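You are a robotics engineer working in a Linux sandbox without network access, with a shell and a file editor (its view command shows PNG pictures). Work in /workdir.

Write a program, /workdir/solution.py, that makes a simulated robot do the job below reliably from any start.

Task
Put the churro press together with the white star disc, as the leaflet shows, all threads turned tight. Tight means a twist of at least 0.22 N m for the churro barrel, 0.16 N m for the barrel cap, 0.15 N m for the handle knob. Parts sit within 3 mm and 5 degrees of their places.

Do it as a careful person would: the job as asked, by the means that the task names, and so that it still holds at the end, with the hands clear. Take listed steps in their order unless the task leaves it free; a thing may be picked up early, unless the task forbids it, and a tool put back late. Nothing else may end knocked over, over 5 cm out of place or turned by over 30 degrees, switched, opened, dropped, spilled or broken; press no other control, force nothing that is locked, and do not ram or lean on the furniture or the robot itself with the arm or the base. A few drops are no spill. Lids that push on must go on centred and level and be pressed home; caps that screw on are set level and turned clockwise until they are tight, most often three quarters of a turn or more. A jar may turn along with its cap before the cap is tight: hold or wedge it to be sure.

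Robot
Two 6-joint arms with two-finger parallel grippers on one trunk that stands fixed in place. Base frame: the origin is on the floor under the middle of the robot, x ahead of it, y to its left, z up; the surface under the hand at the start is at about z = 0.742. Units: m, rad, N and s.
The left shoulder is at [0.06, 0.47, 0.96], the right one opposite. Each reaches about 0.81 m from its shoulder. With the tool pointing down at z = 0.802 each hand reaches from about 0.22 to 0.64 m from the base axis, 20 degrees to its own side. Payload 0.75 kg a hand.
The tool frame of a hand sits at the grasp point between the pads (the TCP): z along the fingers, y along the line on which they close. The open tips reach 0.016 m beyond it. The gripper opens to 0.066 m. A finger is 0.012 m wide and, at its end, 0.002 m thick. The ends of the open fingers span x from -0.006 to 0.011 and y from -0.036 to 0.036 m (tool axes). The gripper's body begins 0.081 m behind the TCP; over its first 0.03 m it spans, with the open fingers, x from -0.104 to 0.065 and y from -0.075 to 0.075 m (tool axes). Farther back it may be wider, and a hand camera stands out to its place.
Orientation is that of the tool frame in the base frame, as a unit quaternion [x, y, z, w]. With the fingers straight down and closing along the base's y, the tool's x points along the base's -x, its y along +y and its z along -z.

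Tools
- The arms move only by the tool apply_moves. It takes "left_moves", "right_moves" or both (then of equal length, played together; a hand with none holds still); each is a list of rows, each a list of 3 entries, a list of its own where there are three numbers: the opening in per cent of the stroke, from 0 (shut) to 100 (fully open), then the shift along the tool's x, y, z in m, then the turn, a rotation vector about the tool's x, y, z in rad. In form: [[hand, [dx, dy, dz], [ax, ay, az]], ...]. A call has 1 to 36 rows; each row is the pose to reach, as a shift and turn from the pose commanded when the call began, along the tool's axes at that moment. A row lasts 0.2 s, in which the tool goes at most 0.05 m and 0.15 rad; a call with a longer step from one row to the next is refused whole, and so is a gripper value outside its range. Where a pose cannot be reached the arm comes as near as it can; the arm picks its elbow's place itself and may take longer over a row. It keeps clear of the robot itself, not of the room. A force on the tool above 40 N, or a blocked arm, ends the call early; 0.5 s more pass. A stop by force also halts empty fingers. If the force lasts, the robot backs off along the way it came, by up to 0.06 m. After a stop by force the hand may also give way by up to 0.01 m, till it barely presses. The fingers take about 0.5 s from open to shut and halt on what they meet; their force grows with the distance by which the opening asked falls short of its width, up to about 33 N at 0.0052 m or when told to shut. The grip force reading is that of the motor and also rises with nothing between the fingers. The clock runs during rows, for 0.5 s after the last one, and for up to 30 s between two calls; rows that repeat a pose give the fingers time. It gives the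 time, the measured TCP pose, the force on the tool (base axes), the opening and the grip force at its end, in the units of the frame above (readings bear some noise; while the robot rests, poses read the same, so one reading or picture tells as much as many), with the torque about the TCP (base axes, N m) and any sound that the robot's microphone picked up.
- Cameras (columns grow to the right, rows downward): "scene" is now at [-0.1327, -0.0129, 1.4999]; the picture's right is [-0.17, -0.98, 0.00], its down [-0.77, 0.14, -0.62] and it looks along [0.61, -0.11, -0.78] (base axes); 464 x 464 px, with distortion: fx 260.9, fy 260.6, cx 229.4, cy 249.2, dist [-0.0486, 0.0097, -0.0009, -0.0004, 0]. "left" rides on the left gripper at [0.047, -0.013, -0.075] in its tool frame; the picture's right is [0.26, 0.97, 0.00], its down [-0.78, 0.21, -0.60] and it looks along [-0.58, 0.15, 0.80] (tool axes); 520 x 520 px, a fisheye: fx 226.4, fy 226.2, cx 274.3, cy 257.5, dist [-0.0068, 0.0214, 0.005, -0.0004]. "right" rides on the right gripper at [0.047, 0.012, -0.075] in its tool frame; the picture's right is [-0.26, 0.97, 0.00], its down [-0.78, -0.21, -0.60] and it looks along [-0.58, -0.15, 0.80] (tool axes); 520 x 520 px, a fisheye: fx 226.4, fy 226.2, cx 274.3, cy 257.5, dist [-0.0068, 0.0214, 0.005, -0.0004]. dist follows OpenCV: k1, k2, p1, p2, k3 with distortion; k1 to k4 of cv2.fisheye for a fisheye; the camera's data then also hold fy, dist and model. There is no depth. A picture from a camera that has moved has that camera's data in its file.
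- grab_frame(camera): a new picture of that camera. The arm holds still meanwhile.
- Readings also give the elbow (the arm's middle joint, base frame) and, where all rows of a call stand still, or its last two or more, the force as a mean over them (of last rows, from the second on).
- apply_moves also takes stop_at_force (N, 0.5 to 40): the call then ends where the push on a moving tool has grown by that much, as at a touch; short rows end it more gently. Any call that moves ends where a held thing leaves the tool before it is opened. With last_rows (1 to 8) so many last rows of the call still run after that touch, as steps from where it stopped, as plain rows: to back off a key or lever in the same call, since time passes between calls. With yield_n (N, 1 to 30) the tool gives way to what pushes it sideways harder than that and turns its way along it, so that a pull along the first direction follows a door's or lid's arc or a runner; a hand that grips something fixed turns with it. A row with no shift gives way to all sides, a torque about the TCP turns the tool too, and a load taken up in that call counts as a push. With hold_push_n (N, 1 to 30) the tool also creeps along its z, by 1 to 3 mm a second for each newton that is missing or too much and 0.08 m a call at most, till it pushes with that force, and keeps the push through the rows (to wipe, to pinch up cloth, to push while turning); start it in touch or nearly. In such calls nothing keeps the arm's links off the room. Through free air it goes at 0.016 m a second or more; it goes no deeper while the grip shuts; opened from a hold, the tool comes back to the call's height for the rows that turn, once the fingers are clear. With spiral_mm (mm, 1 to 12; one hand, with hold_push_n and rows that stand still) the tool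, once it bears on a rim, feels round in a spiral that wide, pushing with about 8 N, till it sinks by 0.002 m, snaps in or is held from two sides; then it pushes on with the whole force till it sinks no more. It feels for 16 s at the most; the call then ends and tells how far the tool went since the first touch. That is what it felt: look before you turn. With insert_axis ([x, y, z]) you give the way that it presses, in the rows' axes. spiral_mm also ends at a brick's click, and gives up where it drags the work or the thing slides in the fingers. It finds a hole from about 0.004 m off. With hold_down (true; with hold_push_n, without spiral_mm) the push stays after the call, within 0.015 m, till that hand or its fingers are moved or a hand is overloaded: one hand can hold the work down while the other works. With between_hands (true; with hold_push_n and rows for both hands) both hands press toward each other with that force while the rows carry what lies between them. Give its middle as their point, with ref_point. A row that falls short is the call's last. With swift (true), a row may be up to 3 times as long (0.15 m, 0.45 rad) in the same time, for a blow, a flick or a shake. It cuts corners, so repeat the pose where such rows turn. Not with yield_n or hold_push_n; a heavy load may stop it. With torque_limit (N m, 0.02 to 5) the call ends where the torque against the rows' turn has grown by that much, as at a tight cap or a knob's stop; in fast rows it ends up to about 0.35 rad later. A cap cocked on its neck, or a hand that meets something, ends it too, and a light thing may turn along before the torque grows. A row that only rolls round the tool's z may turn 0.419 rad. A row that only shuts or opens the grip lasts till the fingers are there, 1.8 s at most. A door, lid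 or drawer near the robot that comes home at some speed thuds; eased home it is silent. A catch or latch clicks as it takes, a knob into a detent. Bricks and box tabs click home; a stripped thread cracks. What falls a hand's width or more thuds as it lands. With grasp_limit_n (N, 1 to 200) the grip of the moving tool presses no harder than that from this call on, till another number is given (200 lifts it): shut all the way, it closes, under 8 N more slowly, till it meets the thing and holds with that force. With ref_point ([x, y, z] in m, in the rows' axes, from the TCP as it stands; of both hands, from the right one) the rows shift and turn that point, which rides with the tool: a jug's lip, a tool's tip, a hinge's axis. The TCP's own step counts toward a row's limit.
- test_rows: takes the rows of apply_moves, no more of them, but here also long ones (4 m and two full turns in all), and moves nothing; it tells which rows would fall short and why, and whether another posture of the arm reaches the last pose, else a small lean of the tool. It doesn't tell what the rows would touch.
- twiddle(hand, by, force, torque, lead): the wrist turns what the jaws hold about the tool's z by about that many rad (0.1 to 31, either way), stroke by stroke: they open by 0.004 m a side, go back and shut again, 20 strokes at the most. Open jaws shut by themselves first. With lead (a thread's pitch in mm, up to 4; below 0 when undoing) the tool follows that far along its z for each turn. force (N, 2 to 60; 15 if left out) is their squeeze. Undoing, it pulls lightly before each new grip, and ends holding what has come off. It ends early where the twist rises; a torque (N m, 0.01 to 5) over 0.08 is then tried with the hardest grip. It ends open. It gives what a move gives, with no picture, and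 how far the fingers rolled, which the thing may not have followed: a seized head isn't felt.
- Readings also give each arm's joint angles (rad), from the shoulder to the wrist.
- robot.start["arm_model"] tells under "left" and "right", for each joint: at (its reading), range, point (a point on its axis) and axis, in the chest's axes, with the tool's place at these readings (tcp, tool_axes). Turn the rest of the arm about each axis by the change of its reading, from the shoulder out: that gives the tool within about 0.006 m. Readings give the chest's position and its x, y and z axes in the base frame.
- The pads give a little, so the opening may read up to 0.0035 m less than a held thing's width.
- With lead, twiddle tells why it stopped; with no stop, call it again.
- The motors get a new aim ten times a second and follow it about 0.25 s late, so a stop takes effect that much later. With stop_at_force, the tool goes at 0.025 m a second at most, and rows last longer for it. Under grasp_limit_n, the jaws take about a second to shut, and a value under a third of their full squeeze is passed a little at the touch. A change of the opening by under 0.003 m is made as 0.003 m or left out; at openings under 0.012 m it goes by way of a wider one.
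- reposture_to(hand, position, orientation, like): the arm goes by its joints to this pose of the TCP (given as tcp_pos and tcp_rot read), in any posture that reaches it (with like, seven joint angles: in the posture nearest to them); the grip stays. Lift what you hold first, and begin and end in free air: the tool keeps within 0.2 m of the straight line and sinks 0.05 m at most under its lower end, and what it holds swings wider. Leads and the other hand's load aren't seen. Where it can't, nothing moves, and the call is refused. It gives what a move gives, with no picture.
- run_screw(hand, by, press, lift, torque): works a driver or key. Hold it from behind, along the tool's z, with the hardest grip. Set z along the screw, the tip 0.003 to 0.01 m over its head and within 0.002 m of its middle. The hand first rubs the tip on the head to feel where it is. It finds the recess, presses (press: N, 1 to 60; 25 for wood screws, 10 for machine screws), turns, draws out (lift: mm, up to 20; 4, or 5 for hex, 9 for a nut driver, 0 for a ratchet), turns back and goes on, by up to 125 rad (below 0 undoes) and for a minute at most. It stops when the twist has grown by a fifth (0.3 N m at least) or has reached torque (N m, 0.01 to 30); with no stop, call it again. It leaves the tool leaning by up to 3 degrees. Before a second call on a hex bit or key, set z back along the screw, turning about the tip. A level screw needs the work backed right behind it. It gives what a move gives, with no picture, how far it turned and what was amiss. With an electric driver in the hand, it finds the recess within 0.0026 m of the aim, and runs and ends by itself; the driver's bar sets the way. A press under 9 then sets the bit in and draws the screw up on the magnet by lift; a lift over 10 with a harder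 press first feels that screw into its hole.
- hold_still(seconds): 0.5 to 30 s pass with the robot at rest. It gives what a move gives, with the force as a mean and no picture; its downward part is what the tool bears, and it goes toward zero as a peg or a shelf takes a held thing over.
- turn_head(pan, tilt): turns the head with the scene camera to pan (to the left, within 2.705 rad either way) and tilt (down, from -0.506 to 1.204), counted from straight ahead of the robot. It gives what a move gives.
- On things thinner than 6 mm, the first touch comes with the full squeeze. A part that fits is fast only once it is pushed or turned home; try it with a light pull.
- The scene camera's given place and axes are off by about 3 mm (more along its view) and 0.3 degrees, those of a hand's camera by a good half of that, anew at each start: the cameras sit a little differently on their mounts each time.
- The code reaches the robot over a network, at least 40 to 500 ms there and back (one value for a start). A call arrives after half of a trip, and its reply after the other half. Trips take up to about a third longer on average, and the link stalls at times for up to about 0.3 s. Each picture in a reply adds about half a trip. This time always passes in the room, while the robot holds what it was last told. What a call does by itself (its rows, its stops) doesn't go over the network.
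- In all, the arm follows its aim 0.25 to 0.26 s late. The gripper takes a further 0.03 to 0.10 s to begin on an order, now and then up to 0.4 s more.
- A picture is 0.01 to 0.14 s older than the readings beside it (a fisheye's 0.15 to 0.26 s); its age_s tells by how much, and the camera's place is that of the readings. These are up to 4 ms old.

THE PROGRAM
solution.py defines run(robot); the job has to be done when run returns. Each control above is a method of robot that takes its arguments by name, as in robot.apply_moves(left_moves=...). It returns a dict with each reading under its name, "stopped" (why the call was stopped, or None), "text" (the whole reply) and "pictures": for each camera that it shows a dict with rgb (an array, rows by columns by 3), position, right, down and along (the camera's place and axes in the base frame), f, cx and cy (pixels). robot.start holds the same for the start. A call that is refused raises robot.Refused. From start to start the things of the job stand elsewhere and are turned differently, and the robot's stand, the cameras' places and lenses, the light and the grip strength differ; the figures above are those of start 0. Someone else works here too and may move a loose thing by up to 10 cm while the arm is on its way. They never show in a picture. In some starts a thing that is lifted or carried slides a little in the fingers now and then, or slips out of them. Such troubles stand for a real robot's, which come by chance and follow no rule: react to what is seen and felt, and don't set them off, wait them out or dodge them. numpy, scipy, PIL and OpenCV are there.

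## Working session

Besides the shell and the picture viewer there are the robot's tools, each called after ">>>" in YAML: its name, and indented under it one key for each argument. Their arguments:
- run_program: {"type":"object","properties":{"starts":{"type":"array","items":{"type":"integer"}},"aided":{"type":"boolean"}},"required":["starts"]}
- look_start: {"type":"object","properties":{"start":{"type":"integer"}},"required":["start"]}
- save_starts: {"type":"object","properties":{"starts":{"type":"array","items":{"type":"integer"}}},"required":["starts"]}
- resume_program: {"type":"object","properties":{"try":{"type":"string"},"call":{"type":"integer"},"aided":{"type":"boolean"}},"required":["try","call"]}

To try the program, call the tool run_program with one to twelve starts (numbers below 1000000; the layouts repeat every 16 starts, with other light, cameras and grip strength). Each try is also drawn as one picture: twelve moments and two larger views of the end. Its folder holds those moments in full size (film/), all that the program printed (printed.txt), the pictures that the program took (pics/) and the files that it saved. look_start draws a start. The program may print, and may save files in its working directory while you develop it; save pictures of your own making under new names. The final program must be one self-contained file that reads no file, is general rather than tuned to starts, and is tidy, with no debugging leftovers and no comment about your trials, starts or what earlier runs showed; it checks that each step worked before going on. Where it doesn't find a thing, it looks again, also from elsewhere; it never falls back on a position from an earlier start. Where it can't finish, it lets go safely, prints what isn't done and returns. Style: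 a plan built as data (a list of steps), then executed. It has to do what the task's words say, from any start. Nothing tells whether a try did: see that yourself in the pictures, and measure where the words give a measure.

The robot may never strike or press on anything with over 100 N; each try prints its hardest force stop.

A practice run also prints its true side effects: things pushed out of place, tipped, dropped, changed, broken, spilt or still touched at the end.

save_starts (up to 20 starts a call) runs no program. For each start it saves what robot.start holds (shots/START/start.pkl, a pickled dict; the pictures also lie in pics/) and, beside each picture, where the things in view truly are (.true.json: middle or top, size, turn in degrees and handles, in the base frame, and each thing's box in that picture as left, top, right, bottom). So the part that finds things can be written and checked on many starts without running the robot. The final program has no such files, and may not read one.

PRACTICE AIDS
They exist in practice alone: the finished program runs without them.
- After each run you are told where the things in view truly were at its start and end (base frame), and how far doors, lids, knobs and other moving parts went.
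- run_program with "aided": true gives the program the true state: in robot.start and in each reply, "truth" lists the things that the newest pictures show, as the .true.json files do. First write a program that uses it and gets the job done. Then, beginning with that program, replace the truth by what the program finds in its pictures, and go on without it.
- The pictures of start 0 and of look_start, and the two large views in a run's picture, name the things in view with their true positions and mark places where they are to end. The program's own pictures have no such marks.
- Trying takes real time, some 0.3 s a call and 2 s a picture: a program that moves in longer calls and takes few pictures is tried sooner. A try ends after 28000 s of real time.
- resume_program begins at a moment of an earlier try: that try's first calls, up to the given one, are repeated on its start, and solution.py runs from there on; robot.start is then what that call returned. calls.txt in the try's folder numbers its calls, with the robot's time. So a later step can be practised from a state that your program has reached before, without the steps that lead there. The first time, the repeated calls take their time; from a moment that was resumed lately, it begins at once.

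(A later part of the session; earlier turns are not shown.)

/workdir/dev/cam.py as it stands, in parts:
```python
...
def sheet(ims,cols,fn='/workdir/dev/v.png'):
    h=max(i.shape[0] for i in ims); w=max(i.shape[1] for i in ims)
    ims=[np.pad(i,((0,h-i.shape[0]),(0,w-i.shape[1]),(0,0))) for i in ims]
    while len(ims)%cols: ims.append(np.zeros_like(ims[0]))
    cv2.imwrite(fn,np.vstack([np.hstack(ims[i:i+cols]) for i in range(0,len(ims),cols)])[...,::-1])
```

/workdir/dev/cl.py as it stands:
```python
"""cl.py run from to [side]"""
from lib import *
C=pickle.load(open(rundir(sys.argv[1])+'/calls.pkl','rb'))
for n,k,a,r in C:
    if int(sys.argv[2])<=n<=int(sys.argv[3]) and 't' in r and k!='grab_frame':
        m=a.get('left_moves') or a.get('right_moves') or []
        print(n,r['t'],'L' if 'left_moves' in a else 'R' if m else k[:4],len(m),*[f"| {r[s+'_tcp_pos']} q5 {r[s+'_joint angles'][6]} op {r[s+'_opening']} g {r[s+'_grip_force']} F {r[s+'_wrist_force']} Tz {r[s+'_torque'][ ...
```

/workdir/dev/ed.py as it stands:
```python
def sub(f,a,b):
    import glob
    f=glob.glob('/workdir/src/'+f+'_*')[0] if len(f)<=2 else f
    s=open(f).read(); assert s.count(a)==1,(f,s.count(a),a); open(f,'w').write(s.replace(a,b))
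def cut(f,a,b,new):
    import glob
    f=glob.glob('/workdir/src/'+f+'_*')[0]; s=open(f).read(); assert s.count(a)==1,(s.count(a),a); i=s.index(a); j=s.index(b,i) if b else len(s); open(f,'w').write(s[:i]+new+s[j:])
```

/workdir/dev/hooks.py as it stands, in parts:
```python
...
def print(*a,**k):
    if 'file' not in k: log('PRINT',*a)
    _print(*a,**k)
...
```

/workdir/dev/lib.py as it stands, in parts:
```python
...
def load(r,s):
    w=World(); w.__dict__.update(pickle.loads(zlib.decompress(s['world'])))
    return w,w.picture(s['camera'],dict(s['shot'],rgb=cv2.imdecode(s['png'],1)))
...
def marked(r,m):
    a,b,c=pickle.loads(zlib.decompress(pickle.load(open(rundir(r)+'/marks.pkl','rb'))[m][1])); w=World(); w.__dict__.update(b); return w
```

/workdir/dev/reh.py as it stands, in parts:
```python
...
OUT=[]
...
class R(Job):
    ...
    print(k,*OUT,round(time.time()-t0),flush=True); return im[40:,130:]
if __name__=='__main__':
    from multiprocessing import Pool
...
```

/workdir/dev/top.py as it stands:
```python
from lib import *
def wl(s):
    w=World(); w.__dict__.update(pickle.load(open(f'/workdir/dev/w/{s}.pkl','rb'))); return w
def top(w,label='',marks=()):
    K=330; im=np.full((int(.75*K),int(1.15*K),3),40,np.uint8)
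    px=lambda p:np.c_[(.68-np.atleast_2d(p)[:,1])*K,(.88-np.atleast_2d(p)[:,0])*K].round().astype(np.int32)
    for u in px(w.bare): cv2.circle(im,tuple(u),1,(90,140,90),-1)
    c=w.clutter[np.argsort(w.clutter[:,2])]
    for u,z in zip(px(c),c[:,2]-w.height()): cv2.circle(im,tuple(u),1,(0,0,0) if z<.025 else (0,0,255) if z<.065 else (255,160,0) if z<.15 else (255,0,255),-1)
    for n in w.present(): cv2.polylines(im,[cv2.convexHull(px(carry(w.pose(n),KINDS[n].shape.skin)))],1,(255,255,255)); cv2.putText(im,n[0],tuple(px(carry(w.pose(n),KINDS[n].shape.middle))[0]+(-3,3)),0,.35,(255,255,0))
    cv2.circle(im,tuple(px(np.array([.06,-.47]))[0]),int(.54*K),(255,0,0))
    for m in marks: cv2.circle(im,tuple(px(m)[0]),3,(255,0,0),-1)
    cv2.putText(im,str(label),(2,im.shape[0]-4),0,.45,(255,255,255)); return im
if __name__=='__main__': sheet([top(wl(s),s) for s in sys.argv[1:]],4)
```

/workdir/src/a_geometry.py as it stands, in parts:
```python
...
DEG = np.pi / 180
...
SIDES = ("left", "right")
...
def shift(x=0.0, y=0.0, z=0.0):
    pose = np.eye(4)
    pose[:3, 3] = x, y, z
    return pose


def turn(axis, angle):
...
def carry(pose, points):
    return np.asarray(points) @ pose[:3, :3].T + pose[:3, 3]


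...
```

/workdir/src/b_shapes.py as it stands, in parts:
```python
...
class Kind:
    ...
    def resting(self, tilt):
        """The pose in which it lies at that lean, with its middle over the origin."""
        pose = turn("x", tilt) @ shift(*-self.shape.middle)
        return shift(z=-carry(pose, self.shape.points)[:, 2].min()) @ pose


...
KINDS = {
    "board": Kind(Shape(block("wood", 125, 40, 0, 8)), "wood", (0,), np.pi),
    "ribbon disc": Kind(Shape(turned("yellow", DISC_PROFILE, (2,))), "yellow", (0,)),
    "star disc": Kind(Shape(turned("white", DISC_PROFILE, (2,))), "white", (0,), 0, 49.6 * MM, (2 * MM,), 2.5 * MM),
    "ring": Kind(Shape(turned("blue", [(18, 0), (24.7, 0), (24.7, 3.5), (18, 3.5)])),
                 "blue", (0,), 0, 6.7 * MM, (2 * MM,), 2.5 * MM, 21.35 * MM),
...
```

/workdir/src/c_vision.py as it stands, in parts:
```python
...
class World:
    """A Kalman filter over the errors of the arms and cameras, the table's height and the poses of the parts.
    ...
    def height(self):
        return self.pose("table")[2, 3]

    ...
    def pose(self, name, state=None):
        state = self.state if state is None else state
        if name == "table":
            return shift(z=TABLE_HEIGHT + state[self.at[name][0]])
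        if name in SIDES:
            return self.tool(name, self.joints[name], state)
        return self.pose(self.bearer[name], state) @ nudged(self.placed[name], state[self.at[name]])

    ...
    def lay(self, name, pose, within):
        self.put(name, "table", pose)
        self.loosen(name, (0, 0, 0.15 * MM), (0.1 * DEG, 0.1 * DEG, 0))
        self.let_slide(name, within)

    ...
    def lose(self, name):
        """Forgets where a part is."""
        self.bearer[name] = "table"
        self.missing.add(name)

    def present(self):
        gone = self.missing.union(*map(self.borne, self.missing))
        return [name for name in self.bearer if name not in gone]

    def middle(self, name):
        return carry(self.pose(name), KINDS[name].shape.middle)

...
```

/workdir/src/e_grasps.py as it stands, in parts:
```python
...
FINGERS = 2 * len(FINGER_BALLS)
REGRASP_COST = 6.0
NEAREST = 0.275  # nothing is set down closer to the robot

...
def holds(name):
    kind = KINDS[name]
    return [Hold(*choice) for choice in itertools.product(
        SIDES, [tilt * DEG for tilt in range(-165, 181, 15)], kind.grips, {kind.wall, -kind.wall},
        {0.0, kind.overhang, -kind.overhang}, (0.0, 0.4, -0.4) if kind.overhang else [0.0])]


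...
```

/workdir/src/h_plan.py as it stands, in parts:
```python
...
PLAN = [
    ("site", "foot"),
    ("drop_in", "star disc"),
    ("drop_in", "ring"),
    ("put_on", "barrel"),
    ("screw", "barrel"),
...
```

```bash
cd /workdir/dev; python cl.py 043_start55 173 200 right | cut -c1-200; cd ..; for s in 48 49 50 51 52 53 54 55 56 57 58 59; do echo -n "$s: "; ./lg 043_start$s | grep -v " see " | grep -A1 LINE_UP | awk '/LINE_UP/{a=$1; n=substr($3,1,4)} /=/{gsub(/\[/," "); printf "%s %d (%.1f) ",n,$1-a,sqrt($3*$3+$4*$4)}'; echo; done
```

```text
174 465.5 R 14 | [0.3266 -0.0428 0.8931] q5 0.019 op 0.0491 g 20.9 F [1.0 1.1 -0.7] Tz 0.03
176 467.5 R 5 | [0.3258 -0.0436 0.8891] q5 0.016 op 0.0491 g 21.1 F [1.1 1.1 -2.3] Tz -0.02
177 469.0 R 4 | [0.3257 -0.0437 0.8891] q5 0.016 op 0.0491 g 21.7 F [-1.7 -0.9 -2.2] Tz 0.01
178 470.5 R 4 | [0.3257 -0.0437 0.8891] q5 0.016 op 0.0491 g 20.8 F [-0.5 -1.5 -2.7] Tz 0.01
179 472.0 R 4 | [0.3257 -0.0437 0.8891] q5 0.016 op 0.0491 g 20.5 F [-1.0 -2.4 -2.3] Tz 0.02
181 473.8 R 4 | [0.3257 -0.0437 0.8891] q5 0.016 op 0.0491 g 20.8 F [0.2 -2.1 -2.9] Tz 0.0
182 475.3 R 4 | [0.3257 -0.0437 0.8891] q5 0.016 op 0.0491 g 20.6 F [-0.5 -1.4 -1.0] Tz 0.01
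183 476.8 R 4 | [0.3257 -0.0437 0.8891] q5 0.016 op 0.0491 g 20.7 F [-0.5 -0.4 -3.0] Tz 0.01
185 478.6 R 4 | [0.3257 -0.0437 0.8891] q5 0.016 op 0.0491 g 21.1 F [-1.1 -1.0 -2.8] Tz 0.02
186 480.1 R 4 | [0.3257 -0.0437 0.8891] q5 0.016 op 0.0491 g 21.1 F [-0.4 -1.4 -3.6] Tz -0.01
187 481.6 R 4 | [0.3257 -0.0437 0.8891] q5 0.016 op 0.0491 g 21.3 F [-0.8 -2.1 -3.2] Tz -0.03
189 483.5 R 4 | [0.3263 -0.0434 0.8913] q5 0.016 op 0.0491 g 21.3 F [0.8 -0.1 -1.8] Tz -0.02
190 485.0 R 4 | [0.3258 -0.0441 0.8889] q5 0.016 op 0.0491 g 20.8 F [-1.7 -3.0 -3.0] Tz -0.01
191 486.5 R 4 | [0.3259 -0.0439 0.8889] q5 0.016 op 0.0491 g 20.8 F [0.5 1.0 -1.6] Tz -0.01
192 488.0 R 4 | [0.326 -0.0437 0.8889] q5 0.016 op 0.0491 g 21.3 F [1.9 2.5 -1.4] Tz 0.0
193 489.5 R 4 | [0.326 -0.0436 0.8889] q5 0.016 op 0.0491 g 20.9 F [1.6 2.8 -1.3] Tz 0.04
194 490.9 R 4 | [0.3261 -0.0436 0.8889] q5 0.016 op 0.0491 g 21.1 F [1.0 1.5 -2.1] Tz -0.01
196 492.8 R 4 | [0.3262 -0.0428 0.8903] q5 0.019 op 0.0491 g 21.1 F [1.7 2.8 -1.1] Tz 0.0
197 494.3 R 4 | [0.3264 -0.043 0.8903] q5 0.014 op 0.0491 g 21.2 F [-1.6 -2.7 -1.7] Tz -0.01
198 495.8 R 4 | [0.3271 -0.0434 0.8904] q5 0.017 op 0.0491 g 21.0 F [1.0 2.2 -1.5] Tz 0.0
199 497.3 R 4 | [0.3262 -0.0432 0.8905] q5 0.019 op 0.0491 g 20.8 F [-0.6 -0.2 -2.3] Tz -0.03
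200 498.8 R 4 | [0.3257 -0.0433 0.8888] q5 0.019 op 0.0491 g 21.1 F [-2.1 -3.6 -3.0] Tz -0.01
48: star 4 (0.4) ring 2 (0.5) barr 8 (0.2) plun 21 (0.5) cap 2 (0.2) cap 4 (0.4) hand 4 (0.2) knob 55 (0.7) 
49: star 7 (0.4) ring 22 (0.2) barr 13 (0.7) plun 24 (0.4) cap 8 (0.5) cap 2 (0.4) hand 15 (0.1) knob 9 (0.3) 
50: star 2 (0.5) ring 14 (0.4) barr 5 (0.2) plun 2 (0.3) cap 8 (0.6) cap 2 (0.6) hand 35 (0.5) knob 8 (0.5) 
51: star 16 (0.3) ring 2 (0.4) barr 2 (0.2) plun 20 (0.7) cap 6 (0.3) cap 2 (0.7) hand 4 (0.4) knob 15 (0.5) 
52: star 15 (0.3) ring 14 (0.3) barr 7 (0.5) plun 8 (0.7) cap 4 (0.3) cap 8 (0.2) hand 6 (0.4) knob 50 (0.5) knob 21 (0.5) 
53: star 2 (0.7) ring 5 (0.1) barr 4 (0.5) plun 15 (0.2) cap 12 (0.4) cap 4 (0.3) hand 2 (0.4) knob 13 (0.7) 
54: star 12 (0.1) ring 2 (0.7) barr 2 (0.7) plun 35 (0.6) cap 4 (0.5) cap 5 (0.4) hand 2 (0.6) knob 6 (0.1) 
55: star 8 (0.6) barr 38 (2.1) 
56: star 2 (0.6) ring 9 (0.1) barr 15 (0.2) plun 4 (0.1) cap 4 (0.2) cap 5 (0.5) hand 8 (0.2) knob 17 (0.4) 
57: star 4 (0.6) ring 5 (0.1) barr 2 (0.4) plun 28 (1.7) cap 6 (0.1) cap 7 (0.4) hand 6 (0.1) knob 8 (0.3) 
58: star 4 (0.3) ring 14 (0.6) barr 4 (0.3) plun 38 (0.8) cap 4 (0.7) cap 5 (0.1) hand 5 (0.5) knob 16 (0.3) 
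59: star 5 (0.5) ring 9 (0.7) barr 15 (0.4) plun 61 (0.4) cap 4 (0.3) cap 5 (0.1) hand 8 (0.3) knob 10 (0.4) 
```

```bash
cd /workdir/dev; cat see.py | head -40; S=knob python see.py 043_start52 409 411 416 448 450 454; cd ..; X='boar|ribb|foot|barr|cap|plun' W=150 ./lg 043_start52 | sed -n '/^588/,$p' | tail -32 | head -24
```

```text
"""see.py run n[:part] ... : overlay after learning (part: zoom on it, raw beside it)"""
from lib import *
r=sys.argv[1]; S=shots(r); ims=[]
for a in sys.argv[2:]:
    n,_,part=a.partition(':'); w,p=load(r,S[int(n)]); res=w.learn(p,None,os.environ.get("S","").split()); print(n,p.camera,{k:round(v,2) for k,v in res.items()})
    if part:
        part=[k for k in KINDS if k.startswith(part)][0]; u=p.project(carry(w.pose(part),KINDS[part].shape.hull)); c=(u.min(0)+u.max(0))/2; h=np.clip((u.max(0)-u.min(0)).max()*.7,35,250); Z=int(np.clip(round(200/h),1,7)); k=200
        c=np.clip((c*Z).astype(int),k,p.clear.shape[0]*Z-k)
        for im in (overlay(w,p,Z),): ims.append(im[c[1]-k:c[1]+k,c[0]-k:c[0]+k])
    else: ims.append(overlay(w,p,2)[:800,60:1040])
sheet(ims,min(len(ims),4 if part else 2))
409 right {'board': 0.89, 'ribbon disc': 0.9, 'knob': 0.98}
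411 right {'board': 0.93, 'ribbon disc': 0.85, 'knob': 0.9}
416 right {'board': 0.88, 'ribbon disc': 0.94, 'knob': 0.96}
448 right {'foot': 0.94, 'knob': 0.75}
450 right {'foot': 1.0, 'knob': 0.76}
454 right {'foot': 1.0, 'knob': 0.67}
589 see r hand:0.60[6 -1 -1] knob:0.71[4 -3 0]
593 see l hand:0.42[6 -2 -2] knob:0.55[-2 -10 6]
594 see r hand:0.58[6 -1 -1] knob:0.67[5 -3 -1]
599 see l hand:0.65[6 -2 -1] knob:0.50[3 -4 -4]
600 see r hand:0.63[6 -1 -2] knob:0.67[5 -2 -2]
600 = [-0.18 0.46 -0.67 -0.81 0.67 0.58] knob [0.352, -0.04, 0.949] yaw 25.0 tilt 172 plunger [0.351, -0.041, 0.849] yaw -79.0 tilt 0
604 see l hand:0.54[6 -1 -2] knob:0.80[5 -2 10]
605 see r hand:0.60[7 -1 -2] knob:0.69[4 -4 -0]
611 see l hand:0.56[6 -2 -3] knob:0.66[4 -4 -3]
612 see r hand:0.63[6 -1 -2] knob:0.67[5 -2 -3]
614 twist 0.01 36.28 0.027 knob [0.352, -0.04, 0.946] yaw -57.0 tilt 172 handle [0.353, -0.04, 0.922] yaw 100.0 tilt 1
616 > apply_moves heard: thud
616 CHECK_SEATED right knob
617 see l hand:0.85[6 -1 -2] knob:0.16[-252 -60 195]
618 see r hand:0.77[6 -1 -2] knob:0.04[-252 -60 195]
618 PRINT put_on knob: the knob is not where it should be
618 RECOVER
623 SURVEY
649 = boar[7 -2 -5] ribb[7 -1 -2] foot[6 -1 -2] cap[6 -2 -1] hand[6 -1 -1] ring[5 -1 -1] star[6 -2 -2] plun[6 -2 -3] barr[6 -2 -4] knob[6 -3 -2]
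649 STEP 11 put_on knob t 1261.1 real 2076
650 see s hand:0.99[6 -1 -1] knob:1.00[6 -3 -2]
650 PRINT put_on knob: no hand can take the knob as it lies
652 PRINT done 11 calls 652
653 END foot [0.351, -0.04, 0.753] yaw -39.0 tilt 0
```

View /workdir/dev/v.png

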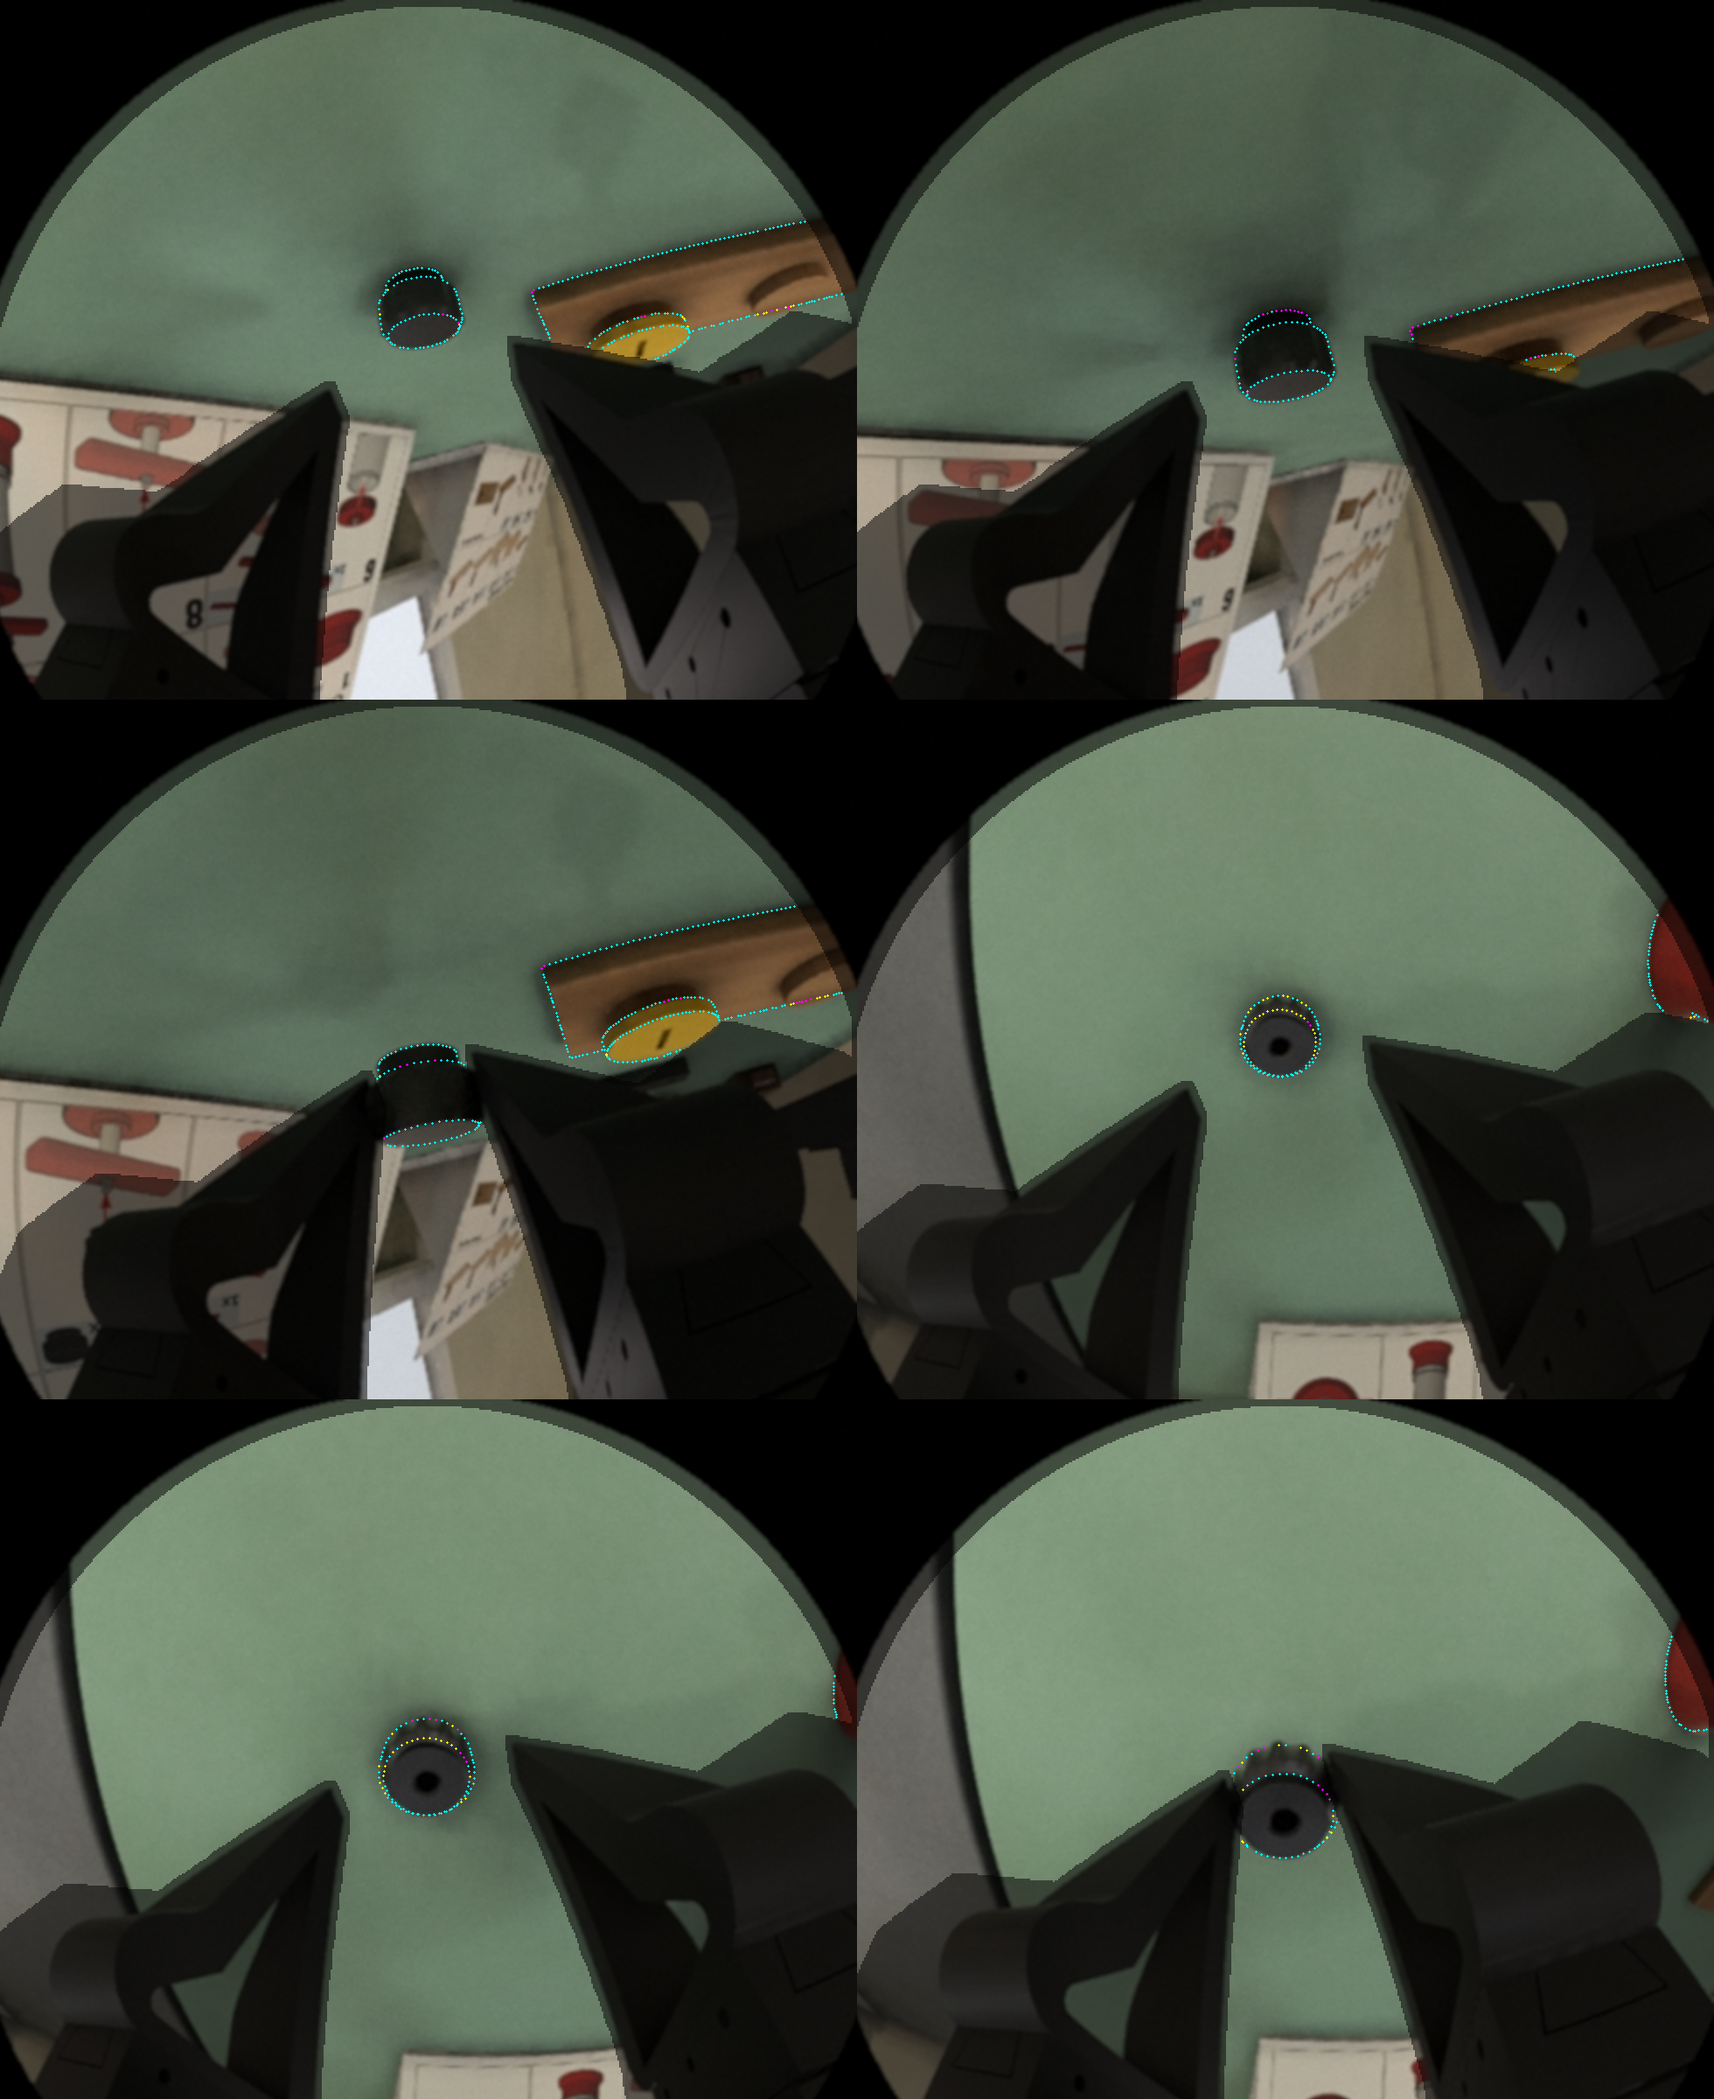

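```bash
cd /workdir/dev; cat lib.py | sed -n 4,40p | cut -c1-260; cat rs.py | cut -c1-260; cat > rd.py <<'E'
"""rd.py part tiltindex count : rehearse recovery of a dropped part, from marks of real runs"""
import warnings; warnings.simplefilter('ignore')
from reh import *
import zlib
def job(d,k):
    a,b,c=pickle.loads(zlib.decompress(pickle.load(open(d+'/marks.pkl','rb'))[str(k)][1])); w=World(); w.__dict__.update(b); s=R(w); s.__dict__.update(a); return s
def one(a):
    name,ti,seed=a; rng=np.random.default_rng(seed); OUT.clear(); t0=time.time()
    d=rng.choice([d for d in sorted(glob.glob('/workdir/runs/043*')) if d[-2:]!='55']); k=[n for f,n in PLAN].index(name); s=job(d,k); w=s.world
    p0=w.middle(name)[:2]; p1=np.array([.33,-.07]) if name=='foot' else w.pose('foot')[:2,3]; w.lose(name); kind=KINDS[name]
    T=cKDTree(np.vstack([w.clutter]+[carry(w.pose(o),KINDS[o].shape.skin) for o in w.present()])[:,:2])
    while 1:
        c=p0+rng.random()*(p1-p0)+rng.normal(size=2)*.04
        p=shift(*c,w.height())@turn('z',rng.uniform(0,6.28))@kind.resting(kind.rests[ti])
        if T.query(carry(p,kind.shape.skin)[:,:2])[0].min()>.003 and c[0]>.24: break
    w.lay(name,p,.001); im=top(w,str(seed)); ok=True
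    try: getattr(s,PLAN[k][0])(name)
    except Setback as e: OUT.append(f'FAIL {e}'); ok=False
    if not ok or os.environ.get('V'): print(name,ti,seed,d[-2:],c.round(2),*OUT,round(time.time()-t0),flush=True)
    return ok,im[40:,130:]
if __name__=='__main__':
    from multiprocessing import Pool
    bad=[]
    for a in sys.argv[2:]:
        n,ti=a.split(':'); n=[k for k in KINDS if k.startswith(n)][0]; seeds=eval(sys.argv[1]) if ',' in sys.argv[1] else range(int(sys.argv[1]))
        r=Pool(2).map(one,[(n,int(ti),k) for k in seeds],1); print('==',a,sum(x[0] for x in r),'/',len(r),flush=True); bad+=[x[1] for x in r if not x[0]]
    if bad: sheet(bad[:10],5)
E
V=1 timeout 570 python rd.py 6 knob:1 knob:2 cap:1 cap:2 plun:1
```

```text
np.set_printoptions(suppress=True,linewidth=200,precision=3)
from cam import sheet
TN={'board':'disc board','ribbon disc':'ribbon disc','star disc':'star disc','ring':'sealing ring','foot':'churro press foot','barrel':'churro barrel','plunger':'plunger','cap':'barrel cap','handle':'cross handle','knob':'handle knob'}
def overlay(w,pic,S=2):
    im=cv2.resize(pic.shot['rgb'],None,fx=S,fy=S,interpolation=cv2.INTER_CUBIC); im[cv2.resize(pic.clear,None,fx=S,fy=S)<.5]//=2
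    poses={n:w.pose(n) for n in w.bearer if n not in w.missing}
    for n in poses:
        o=w.outline(pic,n,poses)
        if len(o.points)<1: continue
        st=np.array([((pic.project(o.points+1e-5*ax)-o.pixels)*o.normals).sum(1) for ax in np.eye(3)]).T/1e-5; bl=np.hypot(1,KINDS[n].rough*norm(st))
        offs,found=pic.edges(o.pixels,o.normals,o.paints,o.plain,1.9*bl)
        for u,p,ok,f in zip(o.pixels,o.plain,found&(abs(offs)<bl),found): cv2.circle(im,tuple(((u+.5)*S-.5).round().astype(int)),0 if S<2 else 1 if S<5 else 2,(0,255,255) if ok else (255,255,0) if f else (255,0,255),-1)
    return im
def truth(s):
    T={}
    for c in ['scene','left','right']:
        for t in json.load(open(f'/workdir/shots/{s}/pics/000_{c}.true.json'))['things']: T[t['name']]=t
    return T
def errs(w,T): return {n:((carry(w.pose(n),KINDS[n].shape.middle)-T[TN[n]]['centre'])*1e3).round(1).tolist() for n in w.bearer if TN[n] in T}
def setstate(w,st):
    for s in SIDES: w.joints[s]=np.delete(st[s+'_joint angles'],2); w.opening[s]=st[s+'_opening']
def tpose(n,t,floor):
    k=KINDS[n]; yaw=t['yaw']*DEG
    if n=='board': yaw+=np.pi/2
    R=turn('z',yaw)@turn('y',t['tilt']*DEG); return shift(*t['centre'])@R@shift(*-k.shape.middle)
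def tworld(s):
    w=World(); w.read(pickle.load(open(f'/workdir/shots/{s}/start.pkl','rb'))); T=truth(s); h=T['disc board']['foot_top_z'][0]; w.state[0]=h-TABLE_HEIGHT
    for n in KINDS:
        if TN[n] in T: w.lay(n,tpose(n,T[TN[n]],h),.001)
    w.bare=GRID[(GRID[...,0]>.22)&(GRID[...,0]<.62)&(GRID[...,1]>-.3)&(GRID[...,1]<.3)]
    return w
import zlib
def rundir(r): return sorted(glob.glob(f'/workdir/runs/{r}*'))[0]
def shots(r): return {s['n']:s for s in pickle.load(open(rundir(r)+'/shots.pkl','rb'))}
def load(r,s):
    w=World(); w.__dict__.update(pickle.loads(zlib.decompress(s['world'])))
    return w,w.picture(s['camera'],dict(s['shot'],rgb=cv2.imdecode(s['png'],1)))
"""replay a later survey: rs.py run first_call"""
from lib import *
def replay(r,n0,rounds=1):
    S=shots(r); ks=sorted(k for k in S if k>=n0); ks=ks[[S[k]['camera'] for k in ks].index('scene'):]; ks=ks[:1+8*rounds]; pics=[]
    for k in ks: w,p=load(r,S[k]); pics.append(p)
    return Survey(w,pics),S[k]['truth']
if __name__=='__main__':
    sv,T=replay(sys.argv[1],int(sys.argv[2])); w=sv.world; print(w.missing)
    for n in FLAT:
        c,s=sv.votes(KINDS[n].colour,carry(w.pose('foot')@shift(z=.028),KINDS[n].shape.skin)); print(n,c.sum()/s.sum())
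    m=list(w.missing); sv.revise(); print(w.missing)
    for n in m: print(n,w.bearer[n],w.middle(n),lean(w.pose(n))/DEG,T[TN[n]])
knob 1 0 58 [ 0.44 -0.13] FAIL no hand gets the hold on the knob that it needs 8
knob 1 1 53 [ 0.36 -0.  ] FAIL no hand gets the hold on the knob that it needs 9
knob 1 2 58 [ 0.4  -0.23] FAIL no hand gets the hold on the knob that it needs 8
knob 1 3 57 [ 0.42 -0.  ] FAIL no hand gets the hold on the knob that it needs 12
knob 1 4 56 [ 0.37 -0.12] FAIL no hand gets the hold on the knob that it needs 12
knob 1 5 56 [ 0.28 -0.19] FAIL no hand gets the hold on the knob that it needs 12
== knob:1 0 / 6
knob 2 0 58 [ 0.44 -0.13] FAIL no hand gets the hold on the knob that it needs 8
knob 2 1 53 [ 0.36 -0.  ] FAIL no hand gets the hold on the knob that it needs 9
knob 2 2 58 [ 0.4  -0.23] FAIL no hand gets the hold on the knob that it needs 8
knob 2 3 57 [ 0.42 -0.  ] FAIL no hand gets the hold on the knob that it needs 13
knob 2 4 56 [ 0.37 -0.12] FAIL no hand gets the hold on the knob that it needs 13
knob 2 5 56 [ 0.28 -0.19] FAIL no hand gets the hold on the knob that it needs 13
== knob:2 0 / 6
cap 1 1 53 [ 0.4  -0.16] cap:r-75 > cap:r-45 > cap:r0 7
cap 1 0 58 [ 0.35 -0.14] cap:r120 > cap:r-45 > cap:r0 8
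cap 1 2 58 [ 0.31 -0.24] cap:r-45 > cap:r0 3
cap 1 3 57 [ 0.59 -0.17] cap:r-45 > cap:r0 5
cap 1 4 56 [ 0.41 -0.01] cap:l30 > cap:r0 6
cap 1 5 56 [ 0.34 -0.15] cap:r105 > cap:r-45 > cap:r0 9
== cap:1 6 / 6
cap 2 0 58 [ 0.35 -0.14] cap:r135 > cap:r-45 > cap:r0 8
cap 2 1 53 [ 0.4  -0.16] cap:r135 > cap:r90 > cap:r-45 > cap:r0 12
cap 2 2 58 [ 0.31 -0.24] cap:r135 > cap:r-45 > cap:r0 8
cap 2 3 57 [ 0.59 -0.17] cap:r135 > cap:r90 > cap:r-45 > cap:r0 11
cap 2 4 56 [ 0.41 -0.01] cap:r135 > cap:r-90 > cap:r-45 > cap:r0 14
cap 2 5 56 [ 0.34 -0.15] cap:r135 > cap:r-90 > cap:r-45 > cap:r0 14
== cap:2 6 / 6
plunger 1 0 58 [ 0.46 -0.04] plun:r90 2
plunger 1 1 53 [ 0.35 -0.14] plun:r75 2
plunger 1 2 58 [ 0.42 -0.07] plun:l60 1
plunger 1 4 56 [0.46 0.  ] plun:l75 1
plunger 1 5 56 [ 0.36 -0.03] FAIL no hand can take the plunger as it lies 2
plunger 1 3 57 [ 0.43 -0.11] plun:r120 > plun:l60 7
== plun:1 5 / 6
```

```bash
cd /workdir/dev; cat > e_.py <<'E'
from ed import *
sub('e','''        SIDES, [tilt * DEG for tilt in range(-165, 181, 15)], kind.grips, {kind.wall, -kind.wall},
''','''        SIDES, TILTS, kind.grips, {kind.wall, -kind.wall},
''')
sub('e','''REGRASP_COST = 6.0
''','''TILTS = [tilt * DEG for tilt in (*range(-165, 181, 15), -50, 130)]  # the last two just let a low part be turned over
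REGRASP_COST = 6.0
''')
E
python e_.py; ../lg 043_start52 | grep "END knob"; timeout 575 python rd.py 14 knob:0 knob:1 knob:2 plun:1 ring:0 star:0 hand:0 hand:1
```

```text
653 END knob [0.61, 0.018, 0.745] yaw -61.0 tilt 180
knob 0 8 56 [ 0.27 -0.1 ] FAIL no hand can take the knob as it lies 1
knob 0 6 52 [0.37 0.03] knob:r30 > FAIL the right arm finds no clear way 5
== knob:0 12 / 14
== knob:1 14 / 14
knob 2 8 56 [ 0.27 -0.1 ] FAIL no hand can take the knob as it lies 1
== knob:2 13 / 14
plunger 1 5 56 [ 0.36 -0.03] FAIL no hand can take the plunger as it lies 2
== plun:1 13 / 14
ring 0 3 57 [0.43 0.07] FAIL no hand can take the ring as it lies 3
ring 0 6 52 [0.32 0.13] FAIL no hand can take the ring as it lies 2
ring 0 10 57 [0.45 0.16] FAIL no hand can take the ring as it lies 1
== ring:0 11 / 14
star disc 0 1 53 [0.66 0.17] FAIL no hand can take the star disc as it lies 1
star disc 0 6 52 [0.38 0.13] FAIL no hand can take the star disc as it lies 2
star disc 0 10 57 [0.53 0.15] FAIL no hand can take the star disc as it lies 1
== star:0 11 / 14
== hand:0 14 / 14
handle 1 8 56 [ 0.27 -0.1 ] FAIL there is no room to take the handle 0
== hand:1 13 / 14
```

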